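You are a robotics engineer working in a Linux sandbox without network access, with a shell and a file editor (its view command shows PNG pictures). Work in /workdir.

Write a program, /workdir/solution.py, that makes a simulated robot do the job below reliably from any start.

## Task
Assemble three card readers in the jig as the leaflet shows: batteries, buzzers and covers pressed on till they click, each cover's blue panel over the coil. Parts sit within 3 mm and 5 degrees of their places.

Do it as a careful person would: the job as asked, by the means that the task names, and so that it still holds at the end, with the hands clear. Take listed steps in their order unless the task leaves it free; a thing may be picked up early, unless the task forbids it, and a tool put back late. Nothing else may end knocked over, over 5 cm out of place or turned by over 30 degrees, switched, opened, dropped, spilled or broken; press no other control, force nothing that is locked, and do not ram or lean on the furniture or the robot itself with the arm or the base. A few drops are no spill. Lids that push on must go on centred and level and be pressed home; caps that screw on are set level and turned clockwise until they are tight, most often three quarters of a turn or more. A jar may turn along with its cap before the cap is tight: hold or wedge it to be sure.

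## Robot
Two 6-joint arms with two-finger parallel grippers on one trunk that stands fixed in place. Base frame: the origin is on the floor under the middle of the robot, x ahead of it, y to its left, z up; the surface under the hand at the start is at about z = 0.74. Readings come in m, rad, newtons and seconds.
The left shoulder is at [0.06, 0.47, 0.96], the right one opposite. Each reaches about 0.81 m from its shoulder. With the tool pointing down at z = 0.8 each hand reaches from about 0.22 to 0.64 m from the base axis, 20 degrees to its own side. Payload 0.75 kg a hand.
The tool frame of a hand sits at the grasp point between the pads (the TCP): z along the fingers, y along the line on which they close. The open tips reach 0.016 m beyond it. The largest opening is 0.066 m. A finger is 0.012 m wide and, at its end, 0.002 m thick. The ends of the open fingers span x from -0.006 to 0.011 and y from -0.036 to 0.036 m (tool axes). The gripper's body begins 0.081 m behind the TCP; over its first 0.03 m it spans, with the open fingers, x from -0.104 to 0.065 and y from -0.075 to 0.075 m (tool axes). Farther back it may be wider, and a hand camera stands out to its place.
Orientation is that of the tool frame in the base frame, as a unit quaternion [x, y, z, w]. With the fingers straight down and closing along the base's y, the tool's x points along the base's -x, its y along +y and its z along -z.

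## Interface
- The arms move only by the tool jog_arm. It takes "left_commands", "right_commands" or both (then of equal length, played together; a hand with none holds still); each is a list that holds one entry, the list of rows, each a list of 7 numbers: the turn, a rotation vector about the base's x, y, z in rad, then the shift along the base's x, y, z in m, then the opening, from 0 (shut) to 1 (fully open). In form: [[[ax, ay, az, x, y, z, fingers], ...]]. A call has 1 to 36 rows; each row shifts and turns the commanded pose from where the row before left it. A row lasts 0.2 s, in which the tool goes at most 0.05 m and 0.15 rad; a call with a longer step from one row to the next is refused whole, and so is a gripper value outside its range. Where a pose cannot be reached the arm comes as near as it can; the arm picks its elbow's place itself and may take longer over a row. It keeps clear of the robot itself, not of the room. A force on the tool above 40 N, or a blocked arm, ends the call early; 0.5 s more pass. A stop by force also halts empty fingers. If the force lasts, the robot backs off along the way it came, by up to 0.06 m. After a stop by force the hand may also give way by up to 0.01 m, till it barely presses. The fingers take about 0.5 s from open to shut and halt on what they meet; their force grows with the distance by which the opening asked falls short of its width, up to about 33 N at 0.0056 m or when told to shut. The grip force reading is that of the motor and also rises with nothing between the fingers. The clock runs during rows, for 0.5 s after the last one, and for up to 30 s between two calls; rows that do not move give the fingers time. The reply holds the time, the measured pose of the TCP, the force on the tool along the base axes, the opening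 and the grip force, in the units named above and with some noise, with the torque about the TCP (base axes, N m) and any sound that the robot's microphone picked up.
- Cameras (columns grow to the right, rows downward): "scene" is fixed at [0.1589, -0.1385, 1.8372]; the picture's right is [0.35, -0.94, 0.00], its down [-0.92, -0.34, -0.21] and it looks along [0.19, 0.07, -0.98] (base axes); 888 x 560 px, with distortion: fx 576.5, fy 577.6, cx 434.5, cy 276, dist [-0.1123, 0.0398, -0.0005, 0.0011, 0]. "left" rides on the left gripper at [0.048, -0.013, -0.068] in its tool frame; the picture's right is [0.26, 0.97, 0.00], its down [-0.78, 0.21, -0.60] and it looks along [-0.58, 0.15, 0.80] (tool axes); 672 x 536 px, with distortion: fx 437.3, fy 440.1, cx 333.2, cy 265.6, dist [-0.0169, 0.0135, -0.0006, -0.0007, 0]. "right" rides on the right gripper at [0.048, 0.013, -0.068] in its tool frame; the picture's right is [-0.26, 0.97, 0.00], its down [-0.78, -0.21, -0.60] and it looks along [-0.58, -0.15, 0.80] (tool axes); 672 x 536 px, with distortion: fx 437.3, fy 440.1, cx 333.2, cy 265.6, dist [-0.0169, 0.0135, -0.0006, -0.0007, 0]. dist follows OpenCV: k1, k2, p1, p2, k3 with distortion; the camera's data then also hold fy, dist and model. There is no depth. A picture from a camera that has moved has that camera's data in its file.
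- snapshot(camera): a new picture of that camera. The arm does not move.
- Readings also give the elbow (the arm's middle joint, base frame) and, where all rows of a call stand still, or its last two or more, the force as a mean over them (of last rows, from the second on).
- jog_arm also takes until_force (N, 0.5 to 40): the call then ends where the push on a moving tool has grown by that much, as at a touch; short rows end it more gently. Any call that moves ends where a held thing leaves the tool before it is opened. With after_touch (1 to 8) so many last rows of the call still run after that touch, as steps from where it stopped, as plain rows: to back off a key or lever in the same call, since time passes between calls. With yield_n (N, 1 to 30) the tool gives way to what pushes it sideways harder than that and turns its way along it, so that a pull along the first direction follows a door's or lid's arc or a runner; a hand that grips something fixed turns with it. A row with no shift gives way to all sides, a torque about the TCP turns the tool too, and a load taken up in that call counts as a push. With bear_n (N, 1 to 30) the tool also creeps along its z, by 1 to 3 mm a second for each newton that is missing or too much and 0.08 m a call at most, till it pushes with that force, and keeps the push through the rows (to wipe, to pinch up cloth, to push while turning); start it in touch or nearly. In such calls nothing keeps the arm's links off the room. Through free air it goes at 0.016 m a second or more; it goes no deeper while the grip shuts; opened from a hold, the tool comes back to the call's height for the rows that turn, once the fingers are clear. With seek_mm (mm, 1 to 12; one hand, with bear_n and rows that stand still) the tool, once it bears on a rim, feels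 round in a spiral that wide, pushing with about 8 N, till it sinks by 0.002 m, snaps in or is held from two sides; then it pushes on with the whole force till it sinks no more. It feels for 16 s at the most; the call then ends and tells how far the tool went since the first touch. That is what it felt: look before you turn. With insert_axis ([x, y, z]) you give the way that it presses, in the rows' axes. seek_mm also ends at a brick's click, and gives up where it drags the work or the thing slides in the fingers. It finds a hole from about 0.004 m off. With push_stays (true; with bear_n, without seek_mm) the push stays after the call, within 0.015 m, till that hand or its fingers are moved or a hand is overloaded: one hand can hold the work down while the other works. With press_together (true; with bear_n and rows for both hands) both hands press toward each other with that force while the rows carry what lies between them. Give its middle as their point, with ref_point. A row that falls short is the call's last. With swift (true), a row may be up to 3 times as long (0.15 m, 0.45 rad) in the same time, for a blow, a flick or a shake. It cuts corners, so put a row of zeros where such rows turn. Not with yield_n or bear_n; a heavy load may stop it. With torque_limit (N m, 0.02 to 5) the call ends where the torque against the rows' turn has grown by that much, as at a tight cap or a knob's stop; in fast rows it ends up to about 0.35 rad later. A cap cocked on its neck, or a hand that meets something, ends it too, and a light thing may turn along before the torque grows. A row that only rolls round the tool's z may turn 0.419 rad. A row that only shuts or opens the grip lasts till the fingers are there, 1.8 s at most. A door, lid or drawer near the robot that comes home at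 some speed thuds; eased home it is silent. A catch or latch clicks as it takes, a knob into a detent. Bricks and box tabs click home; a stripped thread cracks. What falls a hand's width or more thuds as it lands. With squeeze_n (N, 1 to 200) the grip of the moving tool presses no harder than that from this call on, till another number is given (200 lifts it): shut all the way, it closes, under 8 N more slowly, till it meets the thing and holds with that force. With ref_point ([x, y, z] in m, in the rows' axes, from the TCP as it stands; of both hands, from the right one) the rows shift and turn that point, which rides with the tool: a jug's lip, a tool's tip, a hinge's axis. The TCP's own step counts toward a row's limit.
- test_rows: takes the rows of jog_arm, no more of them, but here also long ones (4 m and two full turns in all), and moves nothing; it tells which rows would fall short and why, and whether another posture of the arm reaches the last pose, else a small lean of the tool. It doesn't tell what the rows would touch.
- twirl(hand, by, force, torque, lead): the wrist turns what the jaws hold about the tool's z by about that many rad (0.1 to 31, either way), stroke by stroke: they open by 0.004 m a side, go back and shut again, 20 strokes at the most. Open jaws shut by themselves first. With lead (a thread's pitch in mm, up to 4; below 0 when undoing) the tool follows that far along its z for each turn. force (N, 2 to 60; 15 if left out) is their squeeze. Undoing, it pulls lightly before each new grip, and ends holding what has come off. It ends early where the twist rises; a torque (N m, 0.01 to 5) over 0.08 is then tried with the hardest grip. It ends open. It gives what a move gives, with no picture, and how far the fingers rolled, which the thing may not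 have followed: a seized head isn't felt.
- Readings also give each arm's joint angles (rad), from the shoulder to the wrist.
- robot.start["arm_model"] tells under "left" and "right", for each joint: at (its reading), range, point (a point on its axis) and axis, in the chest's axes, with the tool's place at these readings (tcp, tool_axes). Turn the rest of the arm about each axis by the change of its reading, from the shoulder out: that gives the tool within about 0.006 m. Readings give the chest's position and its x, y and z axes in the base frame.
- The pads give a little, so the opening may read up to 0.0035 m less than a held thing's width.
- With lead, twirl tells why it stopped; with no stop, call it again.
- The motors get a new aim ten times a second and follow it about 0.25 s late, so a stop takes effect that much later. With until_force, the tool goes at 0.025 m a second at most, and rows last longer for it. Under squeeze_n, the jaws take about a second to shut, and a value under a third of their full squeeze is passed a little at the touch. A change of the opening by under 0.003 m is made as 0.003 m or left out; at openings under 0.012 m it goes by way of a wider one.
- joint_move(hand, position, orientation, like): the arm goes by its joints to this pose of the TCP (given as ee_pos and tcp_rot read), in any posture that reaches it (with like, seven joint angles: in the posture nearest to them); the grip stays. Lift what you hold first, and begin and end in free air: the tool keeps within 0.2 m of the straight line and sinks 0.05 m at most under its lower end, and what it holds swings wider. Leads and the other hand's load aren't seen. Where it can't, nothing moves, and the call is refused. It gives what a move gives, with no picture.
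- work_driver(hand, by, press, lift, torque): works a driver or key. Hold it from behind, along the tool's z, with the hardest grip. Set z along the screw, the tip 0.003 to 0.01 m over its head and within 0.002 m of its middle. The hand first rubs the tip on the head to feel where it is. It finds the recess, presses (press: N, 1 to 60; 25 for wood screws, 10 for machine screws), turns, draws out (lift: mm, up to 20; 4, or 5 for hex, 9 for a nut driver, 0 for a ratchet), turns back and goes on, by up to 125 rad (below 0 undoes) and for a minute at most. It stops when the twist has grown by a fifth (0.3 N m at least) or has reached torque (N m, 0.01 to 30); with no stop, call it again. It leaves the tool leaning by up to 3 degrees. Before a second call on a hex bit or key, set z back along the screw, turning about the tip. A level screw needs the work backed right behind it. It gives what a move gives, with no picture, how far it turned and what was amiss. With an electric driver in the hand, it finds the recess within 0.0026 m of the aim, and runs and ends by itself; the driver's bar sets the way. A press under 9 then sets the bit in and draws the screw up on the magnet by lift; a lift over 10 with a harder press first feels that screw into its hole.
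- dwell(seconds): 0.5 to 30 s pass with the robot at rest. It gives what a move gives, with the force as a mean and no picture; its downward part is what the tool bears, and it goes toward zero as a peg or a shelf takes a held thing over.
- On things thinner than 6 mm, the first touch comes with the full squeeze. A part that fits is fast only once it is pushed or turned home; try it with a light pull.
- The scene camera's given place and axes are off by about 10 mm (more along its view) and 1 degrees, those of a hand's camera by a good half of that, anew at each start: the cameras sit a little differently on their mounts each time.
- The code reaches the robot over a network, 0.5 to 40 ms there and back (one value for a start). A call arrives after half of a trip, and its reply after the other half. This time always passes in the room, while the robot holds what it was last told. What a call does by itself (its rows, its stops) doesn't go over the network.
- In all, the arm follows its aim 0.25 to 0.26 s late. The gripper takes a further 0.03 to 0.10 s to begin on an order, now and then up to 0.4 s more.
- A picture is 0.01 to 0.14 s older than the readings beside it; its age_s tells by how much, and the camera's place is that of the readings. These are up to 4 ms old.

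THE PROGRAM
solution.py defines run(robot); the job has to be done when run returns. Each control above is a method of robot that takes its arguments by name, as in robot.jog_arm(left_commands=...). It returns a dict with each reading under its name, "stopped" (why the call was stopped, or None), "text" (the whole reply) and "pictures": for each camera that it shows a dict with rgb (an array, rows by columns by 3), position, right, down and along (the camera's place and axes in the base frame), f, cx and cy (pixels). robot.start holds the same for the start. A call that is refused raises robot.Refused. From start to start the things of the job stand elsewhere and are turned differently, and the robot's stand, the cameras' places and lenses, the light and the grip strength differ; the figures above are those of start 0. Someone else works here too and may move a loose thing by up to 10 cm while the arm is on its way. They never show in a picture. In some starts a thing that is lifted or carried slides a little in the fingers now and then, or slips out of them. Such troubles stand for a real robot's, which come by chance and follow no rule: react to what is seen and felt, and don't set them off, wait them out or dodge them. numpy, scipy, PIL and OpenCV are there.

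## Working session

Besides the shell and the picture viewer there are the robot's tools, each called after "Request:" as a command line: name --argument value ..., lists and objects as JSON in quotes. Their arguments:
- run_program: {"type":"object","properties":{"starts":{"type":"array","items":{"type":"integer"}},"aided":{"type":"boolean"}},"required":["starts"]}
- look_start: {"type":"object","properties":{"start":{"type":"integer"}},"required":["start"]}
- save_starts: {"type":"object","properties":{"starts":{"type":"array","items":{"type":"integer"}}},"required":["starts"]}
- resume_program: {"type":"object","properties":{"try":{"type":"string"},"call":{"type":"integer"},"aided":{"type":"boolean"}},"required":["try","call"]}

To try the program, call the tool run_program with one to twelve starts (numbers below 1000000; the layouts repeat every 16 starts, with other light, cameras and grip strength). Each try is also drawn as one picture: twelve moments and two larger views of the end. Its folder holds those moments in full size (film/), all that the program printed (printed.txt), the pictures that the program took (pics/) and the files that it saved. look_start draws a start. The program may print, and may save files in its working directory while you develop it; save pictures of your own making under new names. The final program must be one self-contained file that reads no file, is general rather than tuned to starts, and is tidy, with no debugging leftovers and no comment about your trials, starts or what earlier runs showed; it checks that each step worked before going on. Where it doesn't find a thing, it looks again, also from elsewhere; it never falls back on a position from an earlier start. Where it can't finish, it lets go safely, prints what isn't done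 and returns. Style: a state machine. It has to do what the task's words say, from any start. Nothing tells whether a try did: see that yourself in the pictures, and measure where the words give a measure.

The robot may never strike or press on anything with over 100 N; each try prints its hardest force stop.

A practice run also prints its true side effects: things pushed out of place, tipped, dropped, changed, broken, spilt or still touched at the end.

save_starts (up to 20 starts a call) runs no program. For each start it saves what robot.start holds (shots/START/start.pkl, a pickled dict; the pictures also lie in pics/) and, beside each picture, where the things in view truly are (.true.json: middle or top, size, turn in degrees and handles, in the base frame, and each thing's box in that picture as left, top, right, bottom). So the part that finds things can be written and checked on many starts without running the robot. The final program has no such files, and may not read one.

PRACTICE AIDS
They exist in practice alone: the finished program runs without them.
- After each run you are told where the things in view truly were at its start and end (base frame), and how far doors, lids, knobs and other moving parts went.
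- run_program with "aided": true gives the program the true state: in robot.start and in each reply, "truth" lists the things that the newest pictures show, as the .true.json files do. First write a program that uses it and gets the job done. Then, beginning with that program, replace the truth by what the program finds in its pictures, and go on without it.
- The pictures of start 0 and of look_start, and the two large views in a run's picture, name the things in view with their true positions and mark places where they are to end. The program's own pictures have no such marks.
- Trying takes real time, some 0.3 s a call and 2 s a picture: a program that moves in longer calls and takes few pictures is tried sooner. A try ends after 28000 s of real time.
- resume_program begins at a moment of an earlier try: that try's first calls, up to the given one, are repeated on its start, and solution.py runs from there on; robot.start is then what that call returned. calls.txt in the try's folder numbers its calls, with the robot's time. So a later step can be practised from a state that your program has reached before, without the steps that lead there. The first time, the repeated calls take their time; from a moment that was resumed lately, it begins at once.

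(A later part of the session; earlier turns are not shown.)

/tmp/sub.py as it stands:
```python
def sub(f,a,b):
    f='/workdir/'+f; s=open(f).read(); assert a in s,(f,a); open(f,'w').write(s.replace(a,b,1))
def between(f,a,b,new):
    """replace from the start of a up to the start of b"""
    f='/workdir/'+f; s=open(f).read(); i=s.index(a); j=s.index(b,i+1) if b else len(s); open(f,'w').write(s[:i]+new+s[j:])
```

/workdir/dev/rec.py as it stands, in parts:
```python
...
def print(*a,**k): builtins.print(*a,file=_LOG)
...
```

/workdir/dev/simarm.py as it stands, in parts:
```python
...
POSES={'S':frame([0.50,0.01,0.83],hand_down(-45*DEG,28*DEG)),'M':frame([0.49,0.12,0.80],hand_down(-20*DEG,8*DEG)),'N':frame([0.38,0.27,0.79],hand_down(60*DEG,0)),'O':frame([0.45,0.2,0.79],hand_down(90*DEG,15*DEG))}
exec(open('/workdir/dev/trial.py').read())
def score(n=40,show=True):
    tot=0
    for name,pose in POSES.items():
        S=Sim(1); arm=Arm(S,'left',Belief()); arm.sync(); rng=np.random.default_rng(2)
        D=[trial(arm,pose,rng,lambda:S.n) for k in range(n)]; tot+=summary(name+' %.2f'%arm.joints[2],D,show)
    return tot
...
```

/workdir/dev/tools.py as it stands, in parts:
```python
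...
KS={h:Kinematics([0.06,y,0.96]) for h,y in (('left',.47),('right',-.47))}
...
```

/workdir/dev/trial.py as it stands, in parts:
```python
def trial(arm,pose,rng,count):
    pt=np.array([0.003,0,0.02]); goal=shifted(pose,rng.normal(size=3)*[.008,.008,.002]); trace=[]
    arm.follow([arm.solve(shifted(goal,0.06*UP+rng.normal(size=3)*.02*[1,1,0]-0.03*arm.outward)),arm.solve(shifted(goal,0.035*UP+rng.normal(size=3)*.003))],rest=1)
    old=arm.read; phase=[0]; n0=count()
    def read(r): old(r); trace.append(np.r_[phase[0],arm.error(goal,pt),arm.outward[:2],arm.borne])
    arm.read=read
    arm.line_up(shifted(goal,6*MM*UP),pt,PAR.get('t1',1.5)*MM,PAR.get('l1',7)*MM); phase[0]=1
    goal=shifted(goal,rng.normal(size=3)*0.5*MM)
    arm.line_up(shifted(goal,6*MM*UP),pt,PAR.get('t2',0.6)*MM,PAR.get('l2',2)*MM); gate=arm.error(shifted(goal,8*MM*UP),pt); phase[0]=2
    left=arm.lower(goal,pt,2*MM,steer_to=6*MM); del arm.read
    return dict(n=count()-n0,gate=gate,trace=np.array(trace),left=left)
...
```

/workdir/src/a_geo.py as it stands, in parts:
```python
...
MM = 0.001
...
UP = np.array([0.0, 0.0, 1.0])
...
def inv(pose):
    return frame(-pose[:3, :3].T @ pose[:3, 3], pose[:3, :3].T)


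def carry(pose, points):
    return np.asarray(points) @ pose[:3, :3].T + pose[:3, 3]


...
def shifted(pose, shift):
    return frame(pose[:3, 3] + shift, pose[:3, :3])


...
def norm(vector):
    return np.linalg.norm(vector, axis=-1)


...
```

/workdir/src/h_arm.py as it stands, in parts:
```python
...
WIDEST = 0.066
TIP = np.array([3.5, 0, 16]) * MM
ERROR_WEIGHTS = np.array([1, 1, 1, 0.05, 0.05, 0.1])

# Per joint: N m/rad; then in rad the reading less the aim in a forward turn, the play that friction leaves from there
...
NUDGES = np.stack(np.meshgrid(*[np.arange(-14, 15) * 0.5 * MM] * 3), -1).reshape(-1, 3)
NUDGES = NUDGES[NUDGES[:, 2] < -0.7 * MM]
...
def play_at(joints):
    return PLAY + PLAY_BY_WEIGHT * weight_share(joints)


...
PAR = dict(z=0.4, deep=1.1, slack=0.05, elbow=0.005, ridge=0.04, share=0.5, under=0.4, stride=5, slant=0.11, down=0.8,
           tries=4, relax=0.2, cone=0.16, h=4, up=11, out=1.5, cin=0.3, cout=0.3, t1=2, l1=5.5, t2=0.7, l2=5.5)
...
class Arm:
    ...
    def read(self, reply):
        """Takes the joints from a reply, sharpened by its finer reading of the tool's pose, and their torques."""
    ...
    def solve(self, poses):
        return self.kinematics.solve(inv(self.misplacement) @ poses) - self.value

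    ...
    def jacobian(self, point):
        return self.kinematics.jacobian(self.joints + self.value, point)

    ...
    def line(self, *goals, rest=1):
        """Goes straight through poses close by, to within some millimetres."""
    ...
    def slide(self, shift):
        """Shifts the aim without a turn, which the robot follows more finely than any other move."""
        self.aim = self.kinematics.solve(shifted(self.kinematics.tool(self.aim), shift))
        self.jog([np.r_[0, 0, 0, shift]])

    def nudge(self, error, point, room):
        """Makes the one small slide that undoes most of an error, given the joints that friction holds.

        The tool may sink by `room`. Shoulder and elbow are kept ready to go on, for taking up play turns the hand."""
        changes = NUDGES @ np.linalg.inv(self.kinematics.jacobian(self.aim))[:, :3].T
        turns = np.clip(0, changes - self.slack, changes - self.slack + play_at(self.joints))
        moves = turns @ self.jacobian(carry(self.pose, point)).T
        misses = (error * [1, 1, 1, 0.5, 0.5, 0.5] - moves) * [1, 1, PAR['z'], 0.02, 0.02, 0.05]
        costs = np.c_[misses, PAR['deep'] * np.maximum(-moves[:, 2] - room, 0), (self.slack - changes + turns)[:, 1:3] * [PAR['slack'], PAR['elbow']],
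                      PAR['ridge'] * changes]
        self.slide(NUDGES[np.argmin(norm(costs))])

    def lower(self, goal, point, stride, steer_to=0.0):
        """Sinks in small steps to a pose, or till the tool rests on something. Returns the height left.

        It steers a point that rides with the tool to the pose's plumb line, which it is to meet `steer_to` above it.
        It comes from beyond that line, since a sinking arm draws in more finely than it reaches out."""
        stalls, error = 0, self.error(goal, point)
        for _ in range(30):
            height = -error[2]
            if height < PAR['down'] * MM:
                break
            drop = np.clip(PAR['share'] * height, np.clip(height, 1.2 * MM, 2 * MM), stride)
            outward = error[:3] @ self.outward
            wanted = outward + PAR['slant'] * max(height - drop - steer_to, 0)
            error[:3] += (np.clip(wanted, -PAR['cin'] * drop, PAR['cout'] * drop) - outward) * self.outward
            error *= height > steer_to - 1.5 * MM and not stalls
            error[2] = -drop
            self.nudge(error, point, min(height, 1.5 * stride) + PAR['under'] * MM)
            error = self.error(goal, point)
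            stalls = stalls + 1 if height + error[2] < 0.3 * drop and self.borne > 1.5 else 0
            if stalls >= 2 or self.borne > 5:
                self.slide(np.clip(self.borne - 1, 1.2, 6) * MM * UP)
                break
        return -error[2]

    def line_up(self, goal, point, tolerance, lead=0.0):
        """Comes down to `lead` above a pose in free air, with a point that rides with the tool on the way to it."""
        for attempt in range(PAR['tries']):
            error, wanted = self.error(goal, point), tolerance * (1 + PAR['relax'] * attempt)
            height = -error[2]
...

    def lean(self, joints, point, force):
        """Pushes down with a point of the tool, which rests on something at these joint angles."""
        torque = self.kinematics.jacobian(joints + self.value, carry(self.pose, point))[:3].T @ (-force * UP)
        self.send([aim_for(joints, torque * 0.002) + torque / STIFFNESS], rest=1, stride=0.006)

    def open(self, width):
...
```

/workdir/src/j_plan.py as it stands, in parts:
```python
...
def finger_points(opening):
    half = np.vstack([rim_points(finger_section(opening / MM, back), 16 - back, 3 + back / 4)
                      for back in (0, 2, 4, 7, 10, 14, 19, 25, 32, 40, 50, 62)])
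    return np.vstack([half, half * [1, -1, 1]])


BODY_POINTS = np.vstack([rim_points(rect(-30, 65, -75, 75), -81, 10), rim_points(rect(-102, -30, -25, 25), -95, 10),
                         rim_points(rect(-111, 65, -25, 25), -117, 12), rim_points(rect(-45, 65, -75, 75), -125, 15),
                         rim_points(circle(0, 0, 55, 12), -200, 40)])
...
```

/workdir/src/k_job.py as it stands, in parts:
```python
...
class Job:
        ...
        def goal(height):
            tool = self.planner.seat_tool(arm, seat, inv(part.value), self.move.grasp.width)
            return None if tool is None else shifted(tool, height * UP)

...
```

```bash
cd /workdir && cat > /tmp/ed.py <<'EOF'
exec(open('/workdir/dev/sub.py').read())
between('src/h_arm.py',"    def nudge(self","    def lean(self",'''    def nudge(self, error, point, room):
        """Makes the one small downward slide that undoes most of an error, given the joints that friction holds.

        The tool may sink by `room`. Shoulder and elbow are kept ready to go on, for taking up play turns the hand."""
        changes = NUDGES @ np.linalg.inv(self.kinematics.jacobian(self.aim))[:, :3].T
        turns = np.clip(0, changes - self.slack, changes - self.slack + play_at(self.joints))
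        moves, slack = turns @ self.jacobian(carry(self.pose, point)).T, self.slack - changes + turns
        misses = (error * [1, 1, 1, 0.5, 0.5, 0.5] - moves) * [1, 1, 0.45, 0.02, 0.02, 0.05]
        costs = np.c_[misses, np.maximum(-moves[:, 2] - room, 0), slack[:, 1:3] * [0.06, 0.035], 0.04 * changes]
        self.slide(NUDGES[np.argmin(norm(costs))])

    def lower(self, goal, point, stride, meet=0.0):
        """Sinks in small steps to a pose, or till the tool rests on something. Returns the height left.

        It steers a point that rides with the tool to the pose's plumb line, which it is to meet that high over it."""
        stalls, error = 0, self.error(goal, point)
        for _ in range(30):
            height, outward = -error[2], error[:3] @ self.outward
            if height < 0.8 * MM:
                break
            drop = np.clip(height / 2, np.clip(height, 1.2 * MM, 2 * MM), stride)
            wanted = np.clip(outward + SLANT * max(height - drop - meet, 0), -0.45 * drop, 0.3 * drop)
            error[:3] += (wanted - outward) * self.outward
            error *= not stalls
            error[2] = -drop
            self.nudge(error, point, min(height, 1.5 * stride) + 0.4 * MM)
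            error = self.error(goal, point)
            stalls = stalls + 1 if height + error[2] < 0.3 * drop and self.borne > 1.5 else 0
            if stalls >= 2 or self.borne > 5:
                self.slide(np.clip(self.borne - 1, 1.2, 6) * MM * UP)
                break
        return -error[2]

    def line_up(self, goal, point, tolerance, lead=4 * MM):
        """Comes down to `lead` over a pose in free air, on course to bring a point of the tool this close to it."""
        way = UP + SLANT * self.outward
        for attempt in range(5):
            error, allowed = self.error(goal, point), tolerance * (1 + attempt / 5)
            height = -error[2]
            astray = abs(error[:3] @ self.outward + SLANT * height) > allowed + 0.14 * max(height, 0)
            if astray or norm(error[3:] * [0.025, 0.025, 0.055]) > allowed or not MM < height < lead + 18 * MM:
                start = shifted(goal, (lead + 4 * MM) * way)
                self.line(shifted(start, 11 * MM * way), start)
            elif height < lead + MM and norm(error[:2]) < allowed + 1.5 * MM:
                break
            if self.lower(shifted(goal, min(lead, -self.error(goal, point)[2] - MM) * way), point, 5 * MM) > 1.5 * MM:
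                break

''')
import re
s=open('src/h_arm.py').read()
s=re.sub(r"PAR = dict\(.*\n.*\)\n\n\n","",s)
s=s.replace("ERROR_WEIGHTS = np.array([1, 1, 1, 0.05, 0.05, 0.1])\n","\n# A sinking arm draws in more finely than it reaches out, so it comes down at this slant from beyond its goal.\nSLANT = 0.1\n")
open('src/h_arm.py','w').write(s)
sub('dev/trial.py',"PAR.get('t1',1.5)*MM,PAR.get('l1',7)*MM","1.5*MM,6*MM")
sub('dev/trial.py',"PAR.get('t2',0.6)*MM,PAR.get('l2',2)*MM","0.6*MM")
sub('dev/trial.py',"steer_to=6*MM","6*MM")
EOF
python3 /tmp/ed.py; grep -n ERROR_WEIGHTS src/*; export OMP_NUM_THREADS=1 OPENBLAS_NUM_THREADS=1; python3 -c "
__name__='x'
exec(open('/workdir/dev/simarm.py').read()); print(score(100))"; cat dev/p1.py; cat src/g_fit.py | sed -n 1,400p | grep -n "^class\|^def\|    def "; cat src/f_find.py
```

```text
S 1.09 calls 8.79/11.00 gate 0.72/1.52 rim 0.54/1.12 end 0.66/1.81 lowest 9.3/3.3 yaw 3.0 left>1: 0
M 1.19 calls 9.28/12.00 gate 0.73/1.53 rim 0.52/1.23 end 0.61/1.36 lowest 9.5/5.6 yaw 3.3 left>1: 0
N 1.98 calls 10.13/13.00 gate 0.63/1.30 rim 0.43/1.09 end 0.54/1.33 lowest 9.9/7.8 yaw 3.1 left>1: 0
O 1.36 calls 9.19/11.00 gate 0.69/1.37 rim 0.49/1.29 end 0.61/1.29 lowest 9.7/6.2 yaw 3.0 left>1: 0
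4.070039156322876
# offline planner test on the true layouts
exec(open('/workdir/dev/tools.py').read())
class FR:
    def __init__(s,i): s.start=loadstart(i)
def layout(i):
    T={}
    for c in ('scene','left','right'):
        for t in truth(i,c):
            if t['name'] in KIND: T[tuple(t['centre'])]=t
    return list(T.values())
def setup(i):
    j=Job(FR(i)); w=j.world; T=layout(i)
    B=np.array([t['centre'] for t in T if t['name']=='reader board'])
    jx,jy=B[:,0].mean()+0.148,B[:,1].mean()-0.242
    w.jig=Thing(w.belief,'jig',frame([jx,jy,0.74],rot_z(-np.pi/2)),STEADY); w.things.append(w.jig)
    for t in T: w.things.append(Thing(w.belief,KIND[t['name']],frame([*t['centre'][:2],t['foot_top_z'][0]],rot_z(t['yaw']*DEG)),STEADY))
    t=[t for t in truth(i,'scene') if t['name']=='leaflet'][0]; w.things.append(Thing(w.belief,'leaflet',frame([*t['centre'][:2],0.74],rot_z(t['yaw']*DEG)),spread_of(3,1)))
    x,y=w.cells[...,0],w.cells[...,1]
    w.bare=(x>jx-0.235)&(x<jx+0.2)&(np.abs(y-jy)<0.6)&~((np.abs(x-B[:,0].mean())<0.04)&(np.abs(y-B[:,1].mean())<0.14))
    j.look_round=lambda:None
    return j
if __name__=='__main__':
  for i in [int(a) for a in sys.argv[1:]]:
    j=setup(i); w=j.world; t0=time.time(); out=[]
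    for n in range(40):
        try: st=j.choose()
        except Trouble as e:
            out.append('FAIL '+str(e)); s=next(s for s in j.seats if not s.done); p=w.loose(s.kind)[0]; out.append(str(p.pose[:2,3])); s.part,s.done=p,True; p.put(s.pose,STEADY,s.base); continue
        if st==j.finish: break
        m=j.move
        if m.seat: assert j.planner.seat_tool(m.arm,m.seat,m.grasp.held,m.grasp.width,[m.part]) is not None
        pitch=np.degrees(np.arcsin(-m.grasp.held[2,0]))
        if m.seat: m.seat.part,m.seat.done=m.part,True; m.part.put(m.seat.pose,STEADY,m.seat.base); pt=j.planner.press_tool(m.arm,m.part)[0]; out.append('%s%d%s:%.0f/%.1f/%s'%(m.part.kind[:2],m.seat.nest,m.arm.name[0].upper(),pitch,m.cost,'NOPRESS' if pt is None else '%.0f'%np.degrees(np.arccos(-pt[2,2]))))
        else: m.part.put(m.spot,STEADY); out.append('[%s %s %.0f %.2f,%.2f]'%(m.part.kind[:2],m.arm.name[0].upper(),pitch,*m.spot[:2,3]))
    print(i,'jig',w.jig.pose[:2,3],'%.0fs'%(time.time()-t0),' '.join(out))
8:class Fit:
11:    def __init__(self, view, shape, others, start, expected, prior, reaches, open_air=False):
30:def likely_starts(view, outline, pose, prior, rates, spread):
51:def fit_shape(view, shape, others, expected, prior):
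67:def colour_check(view, shape, others, pose):
85:def fit_fingers(view, shape, given):
90:    def cover(pose):
104:def variance(spread):
109:class Belief:
112:    def __init__(self):
115:    def slot(self, member):
118:    def reset(self, member, spread):
126:    def loosen(self, member, spread):
130:    def forget(self, member):
135:    def matrix(self, rates):
141:    def doubt(self, rates):
145:    def fuse(self, rates, information, pull, floor=SHAPE_ERROR):
157:class Body:
160:    def __init__(self, belief, pose, spread, parent=None):
164:    def put(self, pose, spread, parent=None):
169:    def pose(self):
172:    def links(self, pose):
178:class Thing(Body):
181:    def __init__(self, belief, kind, pose, spread):
186:    def middle(self):
190:    def doubt(self):
195:    def loose(self):


# Lightness, redness and blueness as log ratios to the bench's colour: means, then spreads.
COLOURS = {
    'table': ((-0.08, 0.0, 0.0), (0.25, 0.05, 0.06)),
    'grey': ((-0.12, -0.14, 0.19), (0.28, 0.04, 0.05)),
    'white': ((0.36, -0.12, 0.14), (0.14, 0.04, 0.05)),
    'navy': ((-0.5, -0.36, 0.6), (0.25, 0.08, 0.10)),
    'blue': ((-0.2, -0.5, 0.53), (0.25, 0.08, 0.09)),
    'sky': ((0.15, -0.52, 0.39), (0.22, 0.09, 0.07)),
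    'yellow': ((0.1, 0.02, -0.7), (0.35, 0.08, 0.3)),
    'green': ((0.1, -0.19, -0.14), (0.3, 0.06, 0.11)),
    'black': ((-1.0, -0.1, 0.17), (0.3, 0.07, 0.12)),
}
LOOKS_LIKE = {'grey': ['grey'], 'shade': ['grey'], 'white': ['white', 'grey'], 'gold': ['yellow', 'table'],
              'navy': ['navy', 'blue'], 'blue': ['blue', 'navy'], 'sky': ['sky'], 'yellow': ['yellow'],
              'green': ['green'], 'pale': ['green'], 'black': ['black']}
KEY_PAINT = {'jig': 'blue', 'chassis': 'grey', 'board': 'green', 'battery': 'sky', 'buzzer': 'black', 'cover': 'white'}
CELL = {'jig': 4 * MM, 'chassis': 2 * MM, 'board': 1.5 * MM, 'battery': MM, 'buzzer': MM, 'cover': 2 * MM}


def colour_features(rgb):
    logs = np.log(cv2.GaussianBlur(rgb.astype(np.float32), (0, 0), 1.1) + 6)
    return np.dstack([logs[..., 1], logs[..., 0] - logs[..., 1], logs[..., 2] - logs[..., 1]])


def bench_colour(features, known=None):
    light, red, blue = features[::3, ::3].reshape(-1, 3).T
    wood = (red - blue > 0.17) & (red - blue < 0.7) & (red > 0.03) & (blue < -0.03) & (light > 4.2)
    if wood.mean() < (0.002 if known is None else 0.12):
        return np.array([4.9, 0.14, -0.17]) if known is None else known
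    return np.array([np.percentile(light[wood], 60), np.median(red[wood]), np.median(blue[wood])])


def colour_chances(features, bench):
    """For each colour class a map of how likely each pixel belongs to it."""
    relative = features - bench.astype(np.float32)
    odds = {}
    for name, (mean, spread) in COLOURS.items():
        square = cv2.transform(((relative - np.float32(mean)) / np.float32(spread)) ** 2, np.ones((1, 3), np.float32))
        odds[name] = (1 + square / 8) ** -5.5 / np.float32(np.prod(spread))
    total = sum(odds.values()) + np.float32(0.3)
    return {name: value / total for name, value in odds.items()}


def fill_shape(image, shape, pose, to_pixels, values=None):
    """Paints the solids of a shape into an image, from the lowest up."""
    points = carry(pose, np.vstack(shape.corners))
    bounds = np.cumsum([0] + [len(c) for c in shape.corners])
    pixels = np.round(np.clip(to_pixels(points), -3000, 3000) * 8).astype(np.int32)
    for k in np.argsort(np.maximum.reduceat(points[:, 2], bounds[:-1]), kind='stable'):
        hull = cv2.convexHull(pixels[bounds[k]:bounds[k + 1]])
        cv2.fillConvexPoly(image, hull, 1 if values is None else int(values[k]), 8, 3)
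    return image


class Plan:
    """A picture's colour classes, laid out on a level plane."""

    def __init__(self, view, low, high, z, cell):
        self.view, self.low, self.z, self.cell = view, np.array(low), z, cell
        xs, ys = (np.arange(a, b, cell) for a, b in zip(low, high))
        points = carry(inv(view.pose), np.dstack([*np.meshgrid(xs, ys), np.full((len(ys), len(xs)), z)]))
        self.grid = view.pixels(points).astype(np.float32)
        self.shown = (self.lay(view.clear, 0) > 0.9) & (points[..., 2] > 0.02)
        self.maps = {}

    def lay(self, image, outside):
        return cv2.remap(image, self.grid, None, cv2.INTER_LINEAR, borderValue=outside)

    def chance(self, classes):
        """+1 where the picture shows one of these classes, -1 where it shows another, 0 where it is hidden."""
        key = tuple(classes)
        if key not in self.maps:
            chance = sum(self.view.chances[name] * weight for name, weight in zip(classes, (1, 0.7)))
            self.maps[key] = (2 * self.lay(chance, 0) - 1) * self.shown
        return self.maps[key]

    def stencil(self, shape, pose, grounds):
        """The parts of a shape's picture on this plane, centred on its origin: (classes, mask) pairs."""
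        eye, edge = self.view.pose[:3, 3], max(2, round(0.005 / self.cell))

        def to_cells(points):
            flat = eye + (points - eye) * ((self.z - eye[2]) / np.minimum(points[:, 2:] - eye[2], -0.01))
            return (flat[:, :2] - pose[:2, 3]) / self.cell

        half = int(min(np.abs(to_cells(carry(pose, np.vstack(shape.corners)))).max(), 70)) + edge + 2
        image = np.zeros((2 * half + 1,) * 2, np.uint8)
        fill_shape(image, shape, pose, lambda points: to_cells(points) + half, shape.paints + 1)
        body = (image > 0).astype(np.uint8)
        ring = cv2.dilate(body, np.ones((2 * edge + 1,) * 2, np.uint8)) > body
        groups = {}
        for name, classes in LOOKS_LIKE.items():
            groups[tuple(classes)] = groups.get(tuple(classes), False) | (image == PAINT_INDEX[name] + 1)
        return [(classes, mask) for classes, mask in groups.items() if mask.any()] + [(grounds, ring)], half

    def scores(self, shape, pose, grounds, box):
        """How well the shape, turned as in `pose`, fits with its origin on each cell of a box of the plane."""
        parts, half = self.stencil(shape, pose, grounds)
        total, weights = 0, 0
        for classes, mask in parts:
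            padded = np.pad(self.chance(classes), half)[box[1]:box[3] + 2 * half, box[0]:box[2] + 2 * half]
            weight = mask.sum() ** 0.6
            total = total + weight / mask.sum() * cv2.matchTemplate(padded, mask.astype(np.float32), cv2.TM_CCORR)
            weights += weight
        return total / weights


def candidates(view, kind, low, high, rest, yaws, grounds=('table',), least=0.25):
    """Poses in an area, best first, at which the picture's colours fit a part that lies as `rest` says."""
    shape, cell = SHAPES[kind], CELL[kind]
    top = carry(rest, np.vstack(shape.corners))[:, 2]
    size = np.sort(shape.high - shape.low)
    plan = Plan(view, np.array(low) - size[2] / 2, np.array(high) + size[2] / 2, (top.min() + 2 * top.max()) / 3, cell)
    width = int(0.7 * size[1] / cell) | 1
    dense = cv2.blur(np.maximum(plan.chance(LOOKS_LIKE[KEY_PAINT[kind]]), 0), (width, width))
    count, _, boxes, centres = cv2.connectedComponentsWithStats((dense > 0.25).astype(np.uint8))
    found = []
    for (x, y, w, h, _), centre in zip(boxes[1:], centres[1:]):
        box = [max(x - width, 0), max(y - width, 0), min(x + w + width, dense.shape[1]),
               min(y + h + width, dense.shape[0])]
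        turned = [frame(np.r_[plan.low + centre * cell, 0], rot_z(yaw)) @ rest for yaw in yaws]
        scores = np.array([plan.scores(shape, pose, grounds, box) for pose in turned])
        for _ in range(3):
            k, row, column = np.unravel_index(scores.argmax(), scores.shape)
            if scores[k, row, column] < least:
                break
            place = plan.low + (np.array([column, row]) + box[:2]) * cell
            if np.all((place > low) & (place < high)):
                found.append((scores[k, row, column], frame(np.r_[place, rest[2, 3]], turned[k][:3, :3])))
            scores[:, max(row - width, 0):row + width + 1, max(column - width, 0):column + width + 1] = -1
    return sorted(found, key=lambda item: -item[0])
```

```bash
cd /workdir && cat > dev/s5.py <<'EOF'
exec(open('/workdir/dev/tools.py').read())
E=pickle.load(open('dev/edge.pkl','rb')); print(type(E),np.shape(E) if not isinstance(E,tuple) else [np.shape(e) for e in E])
E=np.array(E); K=KS['left']
rows=[]
for P in E:
    pts=carry(P,np.vstack([BODY_POINTS,finger_points(WIDEST)]))
    plat=np.maximum(pts[:,0]-0.18,pts[:,2]-0.835).min()
    cyl=np.maximum(norm(pts[:,:2]-[0.06,0.47])-0.13,pts[:,2]-1.0).min()
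    rows.append([plat*1e3,cyl*1e3,K.solve(P)[2]*100,*(P[:3,3]*1e3)])
rows=np.array(rows); m=rows[:,:2].min(1)
print(np.percentile(m,[0,5,25,50,75,95,100])); print(np.round(rows[np.argsort(-m)[:25]]))
EOF
python3 dev/s5.py; cat src/b_shape.py | grep -n "def distance" -A22; sed -n 1,66p src/g_fit.py; sed -n 155,200p src/g_fit.py
```

```text
<class 'list'> (129, 4, 4)
[-55.614 -43.42  -19.495  -2.588  -0.013   2.021   4.127]
[[ 10.   4. 256. 236. 311. 767.]
 [  3. 168. 196. 213. 122. 789.]
 [  2.   7. 257. 226. 321. 796.]
 [  2. 201. 178. 238.  71. 789.]
 [  2. 264. 165. 254.  41. 763.]
 [  2. 115. 212. 229. 215. 763.]
 [  2.  85. 223. 241. 187. 795.]
 [  2.  97. 223. 251. 238. 756.]
 [  1. 212. 153. 241. 124. 808.]
 [  1. 154. 203. 232. 118. 800.]
 [  1. 274. 142. 245.  20. 773.]
 [  1.  98. 213. 225. 210. 827.]
 [  1.   9. 243. 235. 595. 824.]
 [  1.  46. 225. 234. 325. 790.]
 [  1.  41. 247. 251. 253. 757.]
 [  1. 107. 234. 229. 128. 829.]
 [  1.  97. 211. 246. 223. 800.]
 [  1. 223. 162. 223.  89. 833.]
 [  1. 141. 206. 234. 185. 804.]
 [  1.  73. 238. 231. 225. 785.]
 [  1. 189. 174. 194.  96. 847.]
 [  1.  89. 228. 215. 218. 827.]
 [  1. 129. 207. 218. 173. 829.]
 [  1.  26. 251. 255. 330. 758.]
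 [  0.  87. 230. 234. 226. 795.]]
77:    def distance(self, points, enough=0.02):
78-        """The least distance of some points from the shape, below zero inside it; never too great."""
79-        outside = norm(points - np.clip(points, self.low, self.high))
80-        near = points[outside < enough]
81-        if len(near) == 0:
82-            return outside.min()
83-        heights = self.planes[:, :3] @ near.T - self.planes[:, 3:]
84-        return min(np.maximum.reduceat(heights, self.starts).min(), enough)
85-
86-    def cast(self, origin, rays):
87-        """Depth, paint and normal of the first hit of each ray; the depth is infinite at a miss."""
88-        depth, paint, normal = np.full(len(rays), np.inf), np.zeros(len(rays), int), np.zeros((len(rays), 3))
89-        with np.errstate(divide='ignore', invalid='ignore'):
90-            a, b = (self.low - origin) / rays, (self.high - origin) / rays
91-            near = np.flatnonzero(np.minimum(a, b).max(1) <= np.maximum(a, b).min(1))
92-            if len(near) == 0:
93-                return depth, paint, normal
94-            rate = self.planes[:, :3] @ rays[near].T.astype(np.float32)
95-            reach = (self.planes[:, 3] - self.planes[:, :3] @ origin).astype(np.float32)[:, None] / rate
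96-        entering = np.where(rate < 0, reach, np.float32(-9))
97-        leaving = np.where(rate >= 0, reach, np.float32(9))
98-        ends = np.r_[self.starts[1:], len(self.planes)]
99-        enter = np.array([entering[a:b].max(0) for a, b in zip(self.starts, ends)])


EDGE_NOISE = 1.2
SHAPE_ERROR = spread_of(0.15, 0.15)
RANDOM = np.random.default_rng(0)


class Fit:
    """A shape's pose in the camera's frame, fitted to a picture's edges under a prior about `expected`."""

    def __init__(self, view, shape, others, start, expected, prior, reaches, open_air=False):
        pose, outline, stiffness = start, None, np.linalg.inv(prior)
        for number, reach in enumerate(reaches):
            if number % 2 == 0:
                outline = Outline(view, [(shape, pose)] + others, 0)
            found, normals, weight = outline.match(view, pose, reach)
            counted = outline.open_air if open_air else np.ones(len(weight), bool)
            for _ in range(4):
                miss, rates = edge_terms(view, pose, outline.points, found, normals)
                trust = counted * weight / (1 + (miss / (0.3 * reach)) ** 2) ** 1.5 / EDGE_NOISE ** 2
                self.information, away = rates.T @ (rates * trust[:, None]), six_of(inv(expected) @ pose)
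                self.pull = self.information @ away - rates.T @ (trust * miss)
                pose = pose @ step(np.linalg.solve(self.information + stiffness, self.pull) - away)
        self.pose, self.count = pose, counted.sum()
        self.surprise = away @ stiffness @ away
        self.quality = (counted & (np.abs(miss) < 1.2) & (weight > 0.1)).sum() / max(self.count, 1)
        self.merit = self.quality * min(1, self.count / 25) - 0.003 * self.surprise


def likely_starts(view, outline, pose, prior, rates, spread):
    """Searches the prior by sampling for poses at which the outline meets many edges."""
    reach = int(min(3.5 * spread + 4, 110))
    response = outline.responses(view, pose, reach)[2]
    response = np.minimum(response / np.clip(0.22 * norm(outline.change), 4, 25)[:, None], 1).astype(np.float32)
    root, rows = np.linalg.cholesky(prior), np.arange(len(rates))
    samples, moves = 1.3 * RANDOM.normal(size=(2500, 6)), rates @ root
    for scale in (0.4, 0.2, 0.1, 0.05):
        width = max(1, min(round(0.6 * scale * spread), 8))
        soft = cv2.blur(cv2.dilate(response, np.ones((1, 2 * width + 1), np.uint8)), (2 * width + 1, 1))
        columns = np.clip(np.round(samples @ moves.T).astype(int) + reach + 1, 0, 2 * reach + 2)
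        scores = soft[rows, columns].mean(1) - 0.003 * (samples ** 2).sum(1)
        elite = samples[np.argsort(-scores)[:40]]
        samples = np.vstack([elite, np.repeat(elite, 25, 0) + scale * RANDOM.normal(size=(1000, 6))])
    distinct = []
    for sample in elite:
        if all(np.abs(moves @ (sample - other)).mean() > 3 for other in distinct):
            distinct.append(sample)
    return [pose @ step(root @ sample) for sample in distinct[:2]]


def fit_shape(view, shape, others, expected, prior):
    """The best fit of a shape near its expected pose, or None if too little of it shows."""
    outline = Outline(view, [(shape, expected)] + others, 0, pitch=9 if shape.radius > 0.03 else 5)
    if len(outline.points) < 8:
        return None
    pixels, normals, _ = outline.responses(view, expected, 0)
    rates = edge_terms(view, expected, outline.points, pixels, normals)[1]
    spread = np.sqrt(np.percentile(((rates @ prior) * rates).sum(1), 80))
    fits = [Fit(view, shape, others, expected, expected, prior, (np.clip(round(2 * spread), 4, 9), 4, 3))]
    if spread > 2 or fits[0].quality < 0.55:
        reaches = (10, 6, 4, 3, 3) if spread > 8 else (5, 4, 3)
        fits += [Fit(view, shape, others, start, expected, prior, reaches)
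                 for start in likely_starts(view, outline, expected, prior, rates, max(spread, 2))]
    return max(fits, key=lambda fit: fit.merit)




class Body:
    """A frame whose pose in its parent's frame the belief keeps up to date."""

    def __init__(self, belief, pose, spread, parent=None):
        self.belief = belief
        self.put(pose, spread, parent)

    def put(self, pose, spread, parent=None):
        self.parent, self.value = parent, pose if parent is None else inv(parent.pose) @ pose
        self.belief.reset(self, spread)

    @property
    def pose(self):
        return self.value if self.parent is None else self.parent.pose @ self.value

    def links(self, pose):
        """How a frame that rides with this one steps, for a step of each member that carries it."""
        own = [(self, adjoint(inv(pose) @ self.pose))]
        return own if self.parent is None else own + self.parent.links(pose)


class Thing(Body):
    """The jig or a part. Its parent is the arm that holds it or the thing that it sits in, if any."""

    def __init__(self, belief, kind, pose, spread):
        super().__init__(belief, pose, spread)
        self.kind, self.shape, self.failures = kind, SHAPES[kind], 0

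    @property
    def middle(self):
        return carry(self.pose, self.shape.middle)

    @property
    def doubt(self):
        slot = self.belief.slot(self)[:2]
        return np.sqrt(self.belief.covariance[slot, slot].max())

    @property
    def loose(self):
        return self.parent is None and self.kind not in ('jig', 'leaflet')
```

```bash
cd /workdir && cat pl; ./pl 012_start4 | grep -n "snap\|lean\|PRESS\|offset\|APPROACH" | sed -n 1,200p | cut -c1-150 | awk '/buzz/{f=1} f' | head -70
```

```text
#!/bin/bash
# pl RUN : printed log without noise
f=$(ls -d /workdir/runs/$1)/log.txt; [ -f $f ] || f=$(dirname $f)/printed.txt
sed -E "s/,? ?'stops so far[^']*'//" $f | grep -v -E '^    #[0-9]+ None \[\]' | sed -E 's/ +/ /g; s/\[ /[/g; s/ cpu[0-9]+//'
343:[#706 776s] APPROACH right buzz(326,-34) pitch 0 -> nest 2 cost 0.3
365: offset [0.1 -0.3 0.3 -0.5 1.1 0.2]
366:[#749 813s] PRESS 
370: #764 None ['heard: snap']
371: lean 7 [3.9 -1.6 -0.6] [5.1 3.5 14.0]
373:[#765 828s] APPROACH right buzz(512,-468) pitch 15 -> nest 1 cost 0.6
397: offset [-0.4 1.0 3.5 0.3 0.0 0.1]
409: offset [0.2 0.6 0.5 -0.1 -0.6 -0.0]
410:[#815 880s] PRESS 
414: #827 None ['heard: snap']
415: lean 7 [-0.4 1.3 -0.3] [-4.4 -3.7 14.3]
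417:[#828 893s] APPROACH right buzz(451,-427) pitch -35 -> nest 0 cost 1.3
441: offset [-0.5 0.0 0.0 0.0 -0.5 0.0]
442:[#867 933s] PRESS 
446: lean 7 [1.3 0.1 -0.2] [-2.6 -3.2 14.5]
447: lean 12 [1.7 -0.2 -0.4] [-2.2 -1.2 19.0]
448: lean 16 [2.3 -0.5 -0.5] [-1.3 -2.2 24.6]
449: lean 20 [3.2 -1.5 -0.1] [-3.8 -3.2 27.8]
450: lean 24 [3.1 -1.5 -0.2] [5.4 5.2 31.3]
451: lean 28 [3.2 -1.5 -0.2] [12.0 13.0 34.2]
455: offset [-0.3 0.1 -0.2 1.2 0.0 -0.0]
456:[#889 957s] PRESS 
460: lean 7 [-1.1 0.2 0.4] [4.7 5.1 13.6]
461: lean 12 [0.1 -0.8 0.4] [0.2 -0.4 17.9]
462: lean 16 [0.5 -0.6 0.3] [-0.3 -0.1 23.2]
463: lean 20 [0.9 -1.0 0.2] [3.1 2.5 26.1]
464: lean 24 [1.4 -1.3 0.2] [8.9 8.3 29.7]
470: offset [-0.2 0.6 0.2 3.7 0.4 -0.1]
474:[#913 984s] APPROACH right cove(477,-254) pitch -10 -> nest 2 cost 0.1
487:[#932 1011s] APPROACH right cove(427,-525) pitch -10 -> nest 2 cost 0.1
508: offset [-0.7 0.3 1.4 0.4 0.2 0.3]
509:[#975 1053s] PRESS 
513: lean 7 [1.0 -1.6 0.8] [-0.3 -0.8 10.4]
514: lean 12 [1.4 -1.6 0.4] [7.8 5.8 16.7]
515: #991 None ['heard: snap']
516: lean 16 [1.9 -1.8 0.1] [2.1 0.6 18.1]
520:[#994 1073s] APPROACH right cove(602,-416) pitch -30 -> nest 1 cost 1.0
541: offset [-1.4 1.0 1.2 0.1 0.1 0.1]
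542:[#1040 1126s] PRESS 
546: lean 7 [-1.5 1.3 0.8] [3.4 3.8 13.1]
547: lean 12 [-0.8 -0.1 0.5] [1.9 2.5 17.4]
548: #1063 None ['heard: snap']
549: lean 16 [-0.4 -0.1 -0.2] [17.4 15.3 19.0]
551:[#1064 1150s] APPROACH right cove(478,-254) pitch 0 -> spot [390.0 -80.0] cost 8.6
570:[#1099 1195s] APPROACH left cove(390,-80) pitch -25 -> nest 0 cost 2.6
582:[#1124 1231s] APPROACH left cove(390,-80) pitch -25 -> nest 0 cost 4.6
594:[#1145 1266s] APPROACH left cove(390,-80) pitch -25 -> nest 0 cost 6.6
615: offset [-0.5 0.7 1.1 0.5 -0.0 -0.0]
616:[#1201 1326s] PRESS 
620: lean 7 [-1.5 -0.8 -0.3] [-0.1 1.0 13.2]
621: lean 12 [-2.3 -0.9 -0.9] [7.8 -6.0 15.2]
622: #1222 None ['heard: snap']
623: lean 16 [-2.6 -1.3 -1.2] [4.7 -5.4 16.5]
```

```bash
cd /workdir && ./pl 012_start4 | sed -n '417,473p;570,600p' | cut -c1-220; grep -c snap runs/012_start4/calls.txt; python3 - <<'EOF'
import pickle
L=pickle.load(open('/workdir/runs/012_start4/log.pkl','rb'))['log']
for l in L:
    r=l['reply']
    if r.get('heard') or 'snap' in r['text'].replace('snapshot',''): print(l['n'],l['state'],l['kind'],r.get('heard'))
EOF
```

```text
[#828 893s] APPROACH right buzz(451,-427) pitch -35 -> nest 0 cost 1.3
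 look #830 r: cove q1.00 s1, buzz q0.65 s0
[#830 897s] GRIP 
 lower 4 h-0.4 [-0.1 -0.3 0.4 -0.1 -1.2 0.1]
 lower 0 h-0.6 [-0.2 -0.3 0.6 -0.1 -1.1 0.1]
 lower 4 h0.6 [-0.1 -0.2 -0.6 -0.1 -0.5 0.2]
 open 0.0 -> 14.2
 line [1.8 -0.5 3.5 0.1 -0.2 -0.1]
 held #843 q0.70 n43 s0 [-0.3 -0.1 -0.5 0.1 -0.2 -0.0]
 look #843 r: buzz q0.70 s0, cove q1.00 s0
[#843 907s] BRING 
[#844 914s] INSERT 
 unseen #845 chas(552,-36)
 look #845 r: jig q0.75 s1, chas q0.60 s2, boar q0.81 s0, boar q0.71 s2, batt q0.62 s1, batt q0.69 s0, buzz q0.81 s1
 lower 5 h1.2 [-1.0 -1.1 -3.1 0.6 -0.4 -0.1]
 unseen #852 chas(552,-36)
 look #852 r: jig q0.65 s1, chas q0.54 s1, boar q0.73 s0, boar q0.55 s1, batt q0.57 s0, batt q0.64 s0, buzz q0.89 s0
 lower 3 h0.1 [-0.1 -0.2 -0.1 0.6 -0.5 -0.1]
 lower 9 h1.7 [-1.1 -0.5 -1.8 0.1 0.1 -0.2]
 line [0.9 1.3 6.5 0.3 -0.2 -0.0]
[#866 933s] INSPECT 
 unseen #867 chas(552,-36)
 unseen #867 buzz(520,-49)
 look #867 r: chas q0.55 s2, buzz q0.63 s0, jig q0.74 s1, boar q0.78 s0, boar q0.71 s1, batt q0.51 s0, batt q0.89 s0
 offset [-0.5 0.0 0.0 0.0 -0.5 0.0]
[#867 933s] PRESS 
 open 0.0 -> 0.0
 lower 7 h-0.8 [0.1 -0.7 0.8 -0.5 0.6 0.3]
 lower 5 h6.0 [-0.9 -0.2 -5.8 -0.8 1.0 0.2]
 lean 7 [1.3 0.1 -0.2] [-2.6 -3.2 14.5]
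 lean 12 [1.7 -0.2 -0.4] [-2.2 -1.2 19.0]
 lean 16 [2.3 -0.5 -0.5] [-1.3 -2.2 24.6]
 lean 20 [3.2 -1.5 -0.1] [-3.8 -3.2 27.8]
 lean 24 [3.1 -1.5 -0.2] [5.4 5.2 31.3]
 lean 28 [3.2 -1.5 -0.2] [12.0 13.0 34.2]
 line [1.6 2.0 9.0 0.5 -0.3 0.0]
[#888 957s] INSPECT 
 look #889 r: chas q0.63 s4, buzz q0.66 s0, jig q0.77 s1, boar q0.81 s1, boar q0.81 s1, batt q0.71 s2
 offset [-0.3 0.1 -0.2 1.2 0.0 -0.0]
[#889 957s] PRESS 
 open 0.0 -> 0.0
 lower 5 h-0.9 [-0.5 0.2 0.9 0.1 -0.3 0.2]
 lower 4 h7.3 [-1.4 -1.9 -7.1 -0.2 0.1 0.3]
 lean 7 [-1.1 0.2 0.4] [4.7 5.1 13.6]
 lean 12 [0.1 -0.8 0.4] [0.2 -0.4 17.9]
 lean 16 [0.5 -0.6 0.3] [-0.3 -0.1 23.2]
 lean 20 [0.9 -1.0 0.2] [3.1 2.5 26.1]
 lean 24 [1.4 -1.3 0.2] [8.9 8.3 29.7]
 #905 stopped in row 4 (right hand): the force on the tool passed its limit at 40 N (the readings are from after the stop); the commanded pose is now the measured one [, 'stopped in row 4 (right hand): the force on the t
press: the right arm was stopped: stopped in row 4 (right hand): the force on the tool passed its limit at 40 N (the readings are from after the stop); the commanded pose is now the measured one
[#905 974s] RECOVER 
[#909 979s] INSPECT 
 look #911 r: chas q0.56 s1, buzz q0.66 s0, jig q0.75 s2, boar q0.82 s0, boar q0.77 s3, batt q0.56 s1, batt q0.68 s2
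 offset [-0.2 0.6 0.2 3.7 0.4 -0.1]
[#911 980s] PREVIEW 
 unseen #913 batt(522,-112)
 look #913 r: jig q0.81 s1, chas q0.54 s4, chas q0.62 s1, boar q0.91 s2, boar q0.81 s1, buzz q0.88 s1
[#1099 1195s] APPROACH left cove(390,-80) pitch -25 -> nest 0 cost 2.6
 look #1102 l: cove q1.00 s1
[#1102 1206s] GRIP 
 lower 7 h-0.1 [-0.3 -0.9 0.1 -1.2 -0.9 -0.2]
 lower 0 h-0.2 [-0.3 -1.0 0.2 -1.2 -0.8 -0.2]
 lower 6 h15.1 [1.1 -0.6 -14.7 -1.4 -1.0 -0.3]
grip: the fingers do not get down beside the cover
[#1117 1217s] RECOVER 
 open 69.9 -> 65.9
 look #1121 l: cove q1.00 s0
[#1121 1220s] PREVIEW 
 look #1124 l: jig q0.77 s0, chas q0.60 s1, cove q0.96 s0, boar q0.91 s1, batt q0.73 s2, buzz q0.95 s0
[#1124 1231s] APPROACH left cove(390,-80) pitch -25 -> nest 0 cost 4.6
 look #1127 l: cove q1.00 s0
[#1127 1242s] GRIP 
 lower 6 h-0.6 [0.4 0.2 0.6 -0.9 -0.6 -0.4]
 lower 0 h-0.8 [0.6 0.1 0.8 -0.9 -0.6 -0.3]
 lower 3 h20.8 [1.9 -1.5 -10.6 -1.5 -1.0 -0.3]
grip: the fingers do not get down beside the cover
[#1138 1250s] RECOVER 
 open 69.9 -> 65.9
 look #1142 l: cove q1.00 s0
[#1142 1254s] PREVIEW 
 look #1145 l: jig q0.77 s0, chas q0.60 s0, cove q0.94 s0, boar q0.91 s1, batt q0.70 s2, buzz q0.89 s0
[#1145 1266s] APPROACH left cove(390,-80) pitch -25 -> nest 0 cost 6.6
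 look #1148 l: cove q1.00 s0
[#1148 1277s] GRIP 
 lower 3 h-0.4 [1.0 0.6 0.4 -0.9 -0.4 0.2]
 lower 1 h-1.2 [1.0 0.6 1.2 -0.8 -0.2 0.3]
 lower 5 h-0.7 [-0.6 0.6 0.7 -0.7 -0.2 0.3]
 open 0.0 -> 52.8
151
577 press jog_arm snap
652 press jog_arm snap
705 press jog_arm snap
764 press jog_arm snap
827 press jog_arm snap
991 press jog_arm snap
1063 press jog_arm snap
1222 press jog_arm snap
```

```bash
cd /workdir && python3 -c "
import json,glob
f=sorted(glob.glob('shots/4/pics/*scene*.true.json'))[0]; d=json.load(open(f)); print(json.dumps(d)[:900])"; sed -n '858,868p' runs/012_start4/calls.txt | cut -c1-200; python3 - <<'EOF'
exec(open('/workdir/dev/tools.py').read())
L=pickle.load(open('/workdir/runs/012_start4/log.pkl','rb'))['log']
for l in L[852:868]:
    r=l['reply']; print(l['n'],l['kind'],r.get('t'),r.get('right_ee_pos'),r.get('right_force'),r.get('right_gripper_width'))
print(L[826]['reply']['text'])
EOF
```

```text
{"time_s": 0.0, "things": [{"name": "reader chassis", "centre": [0.692, 0.456, 0.749], "size": [0.054, 0.112, 0.018], "yaw": 142.0, "tilt": 0, "foot_top_z": [0.74, 0.758], "box": [440, 150, 463, 172]}, {"name": "reader board", "centre": [0.413, 0.278, 0.756], "size": [0.042, 0.056, 0.01], "yaw": -93.0, "tilt": 0, "foot_top_z": [0.751, 0.761], "box": [378, 198, 398, 211]}, {"name": "reader chassis", "centre": [0.638, 0.239, 0.749], "size": [0.054, 0.112, 0.018], "yaw": -126.0, "tilt": 0, "foot_top_z": [0.74, 0.758], "box": [443, 189, 482, 206]}, {"name": "reader board", "centre": [0.413, 0.2, 0.756], "size": [0.042, 0.056, 0.01], "yaw": -88.0, "tilt": 0, "foot_top_z": [0.751, 0.761], "box": [385, 212, 407, 227]}, {"name": "reader chassis", "centre": [0.474, 0.398, 0.749], "size": [0.054, 0.112, 0.018], "yaw": -9.0, "tilt": 0, "foot_top_z": [0.74, 0.758],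 "box": [387, 171, 407, 195]}, {"na
858 925.3 s jog_arm
859 926.0 s jog_arm
860 926.8 s jog_arm
861 927.5 s jog_arm
862 928.3 s jog_arm
863 929.0 s jog_arm
864 929.7 s jog_arm
865 931.4 s jog_arm
866 933.1 s jog_arm
867 933.2 s snapshot
868 935.9 s jog_arm
853 jog_arm 921.6 [0.5151, 0.0369, 0.8004] [4.7, 6.8, 0.6] 0.0142
854 jog_arm 922.3 [0.5151, 0.0373, 0.7998] [4.0, 6.0, 1.1] 0.0142
855 jog_arm 923.1 [0.5147, 0.037, 0.7971] [-9.5, -11.6, 3.0] 0.0142
856 jog_arm 923.8 [0.5147, 0.0368, 0.7941] [3.9, 6.1, 1.0] 0.0142
857 jog_arm 924.6 [0.5147, 0.0371, 0.7934] [3.8, 6.1, 1.7] 0.0142
858 jog_arm 925.3 [0.5147, 0.0372, 0.7924] [3.4, 4.5, 1.4] 0.0142
859 jog_arm 926.0 [0.5147, 0.0371, 0.7922] [-1.1, -0.6, 3.1] 0.0142
860 jog_arm 926.8 [0.515, 0.0372, 0.7913] [-0.6, -1.0, 3.2] 0.0142
861 jog_arm 927.5 [0.515, 0.0372, 0.7901] [2.1, 3.0, 3.6] 0.0142
862 jog_arm 928.3 [0.5151, 0.0372, 0.7899] [-7.8, -9.7, 5.9] 0.0142
863 jog_arm 929.0 [0.5153, 0.0374, 0.7898] [-8.9, -10.9, 7.5] 0.0142
864 jog_arm 929.7 [0.5154, 0.0374, 0.7899] [-9.4, -10.4, 4.4] 0.0142
865 jog_arm 931.4 [0.5154, 0.037, 0.79] [-5.5, -8.4, 0.2] 0.0222
866 jog_arm 933.1 [0.5148, 0.0352, 0.8185] [2.9, 3.2, -5.4] 0.0222
867 snapshot None None None None
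868 jog_arm 935.9 [0.5182, 0.0356, 0.8098] [12.1, 13.2, -3.0] 0.0
t: 891.3
left_ee_pos: [0.2898, 0.4644, 0.9674]
left_tcp_rot: [-0.022, 1.0, -0.01, 0.02]
left_force: [-0.1, 0.4, 0.1]
left_torque: [0.01, 0.0, 0.02]
left_gripper_width: 0.0
left_grip_force: 25.6
left_joint angles: [0.007, -0.407, 0.0, 2.29, 0.021, 1.218, 0.042]
left_elbow: [-0.0042, 0.47, 1.2591]
right_ee_pos: [0.5295, -0.0485, 0.7976]
right_tcp_rot: [-0.348, 0.93, 0.028, 0.117]
right_force: [-4.4, -3.7, 14.3]
right_torque: [0.07, 0.03, 0.01]
right_gripper_width: 0.0
right_grip_force: 25.0
right_joint angles: [0.744, 1.058, 0.0, 0.728, -0.038, 1.119, 0.038]
right_elbow: [0.2738, -0.2731, 1.0551]
right joints allow a turn about the tool's z of: [2.967, -2.967]
chest position: [-0.0003, -0.0, 0.9599]
chest axes: [[1.0, 0.0, 0.0003], [0.0, 1.0, 0.0], [-0.0003, 0.0, 1.0]]
heard: snap
```

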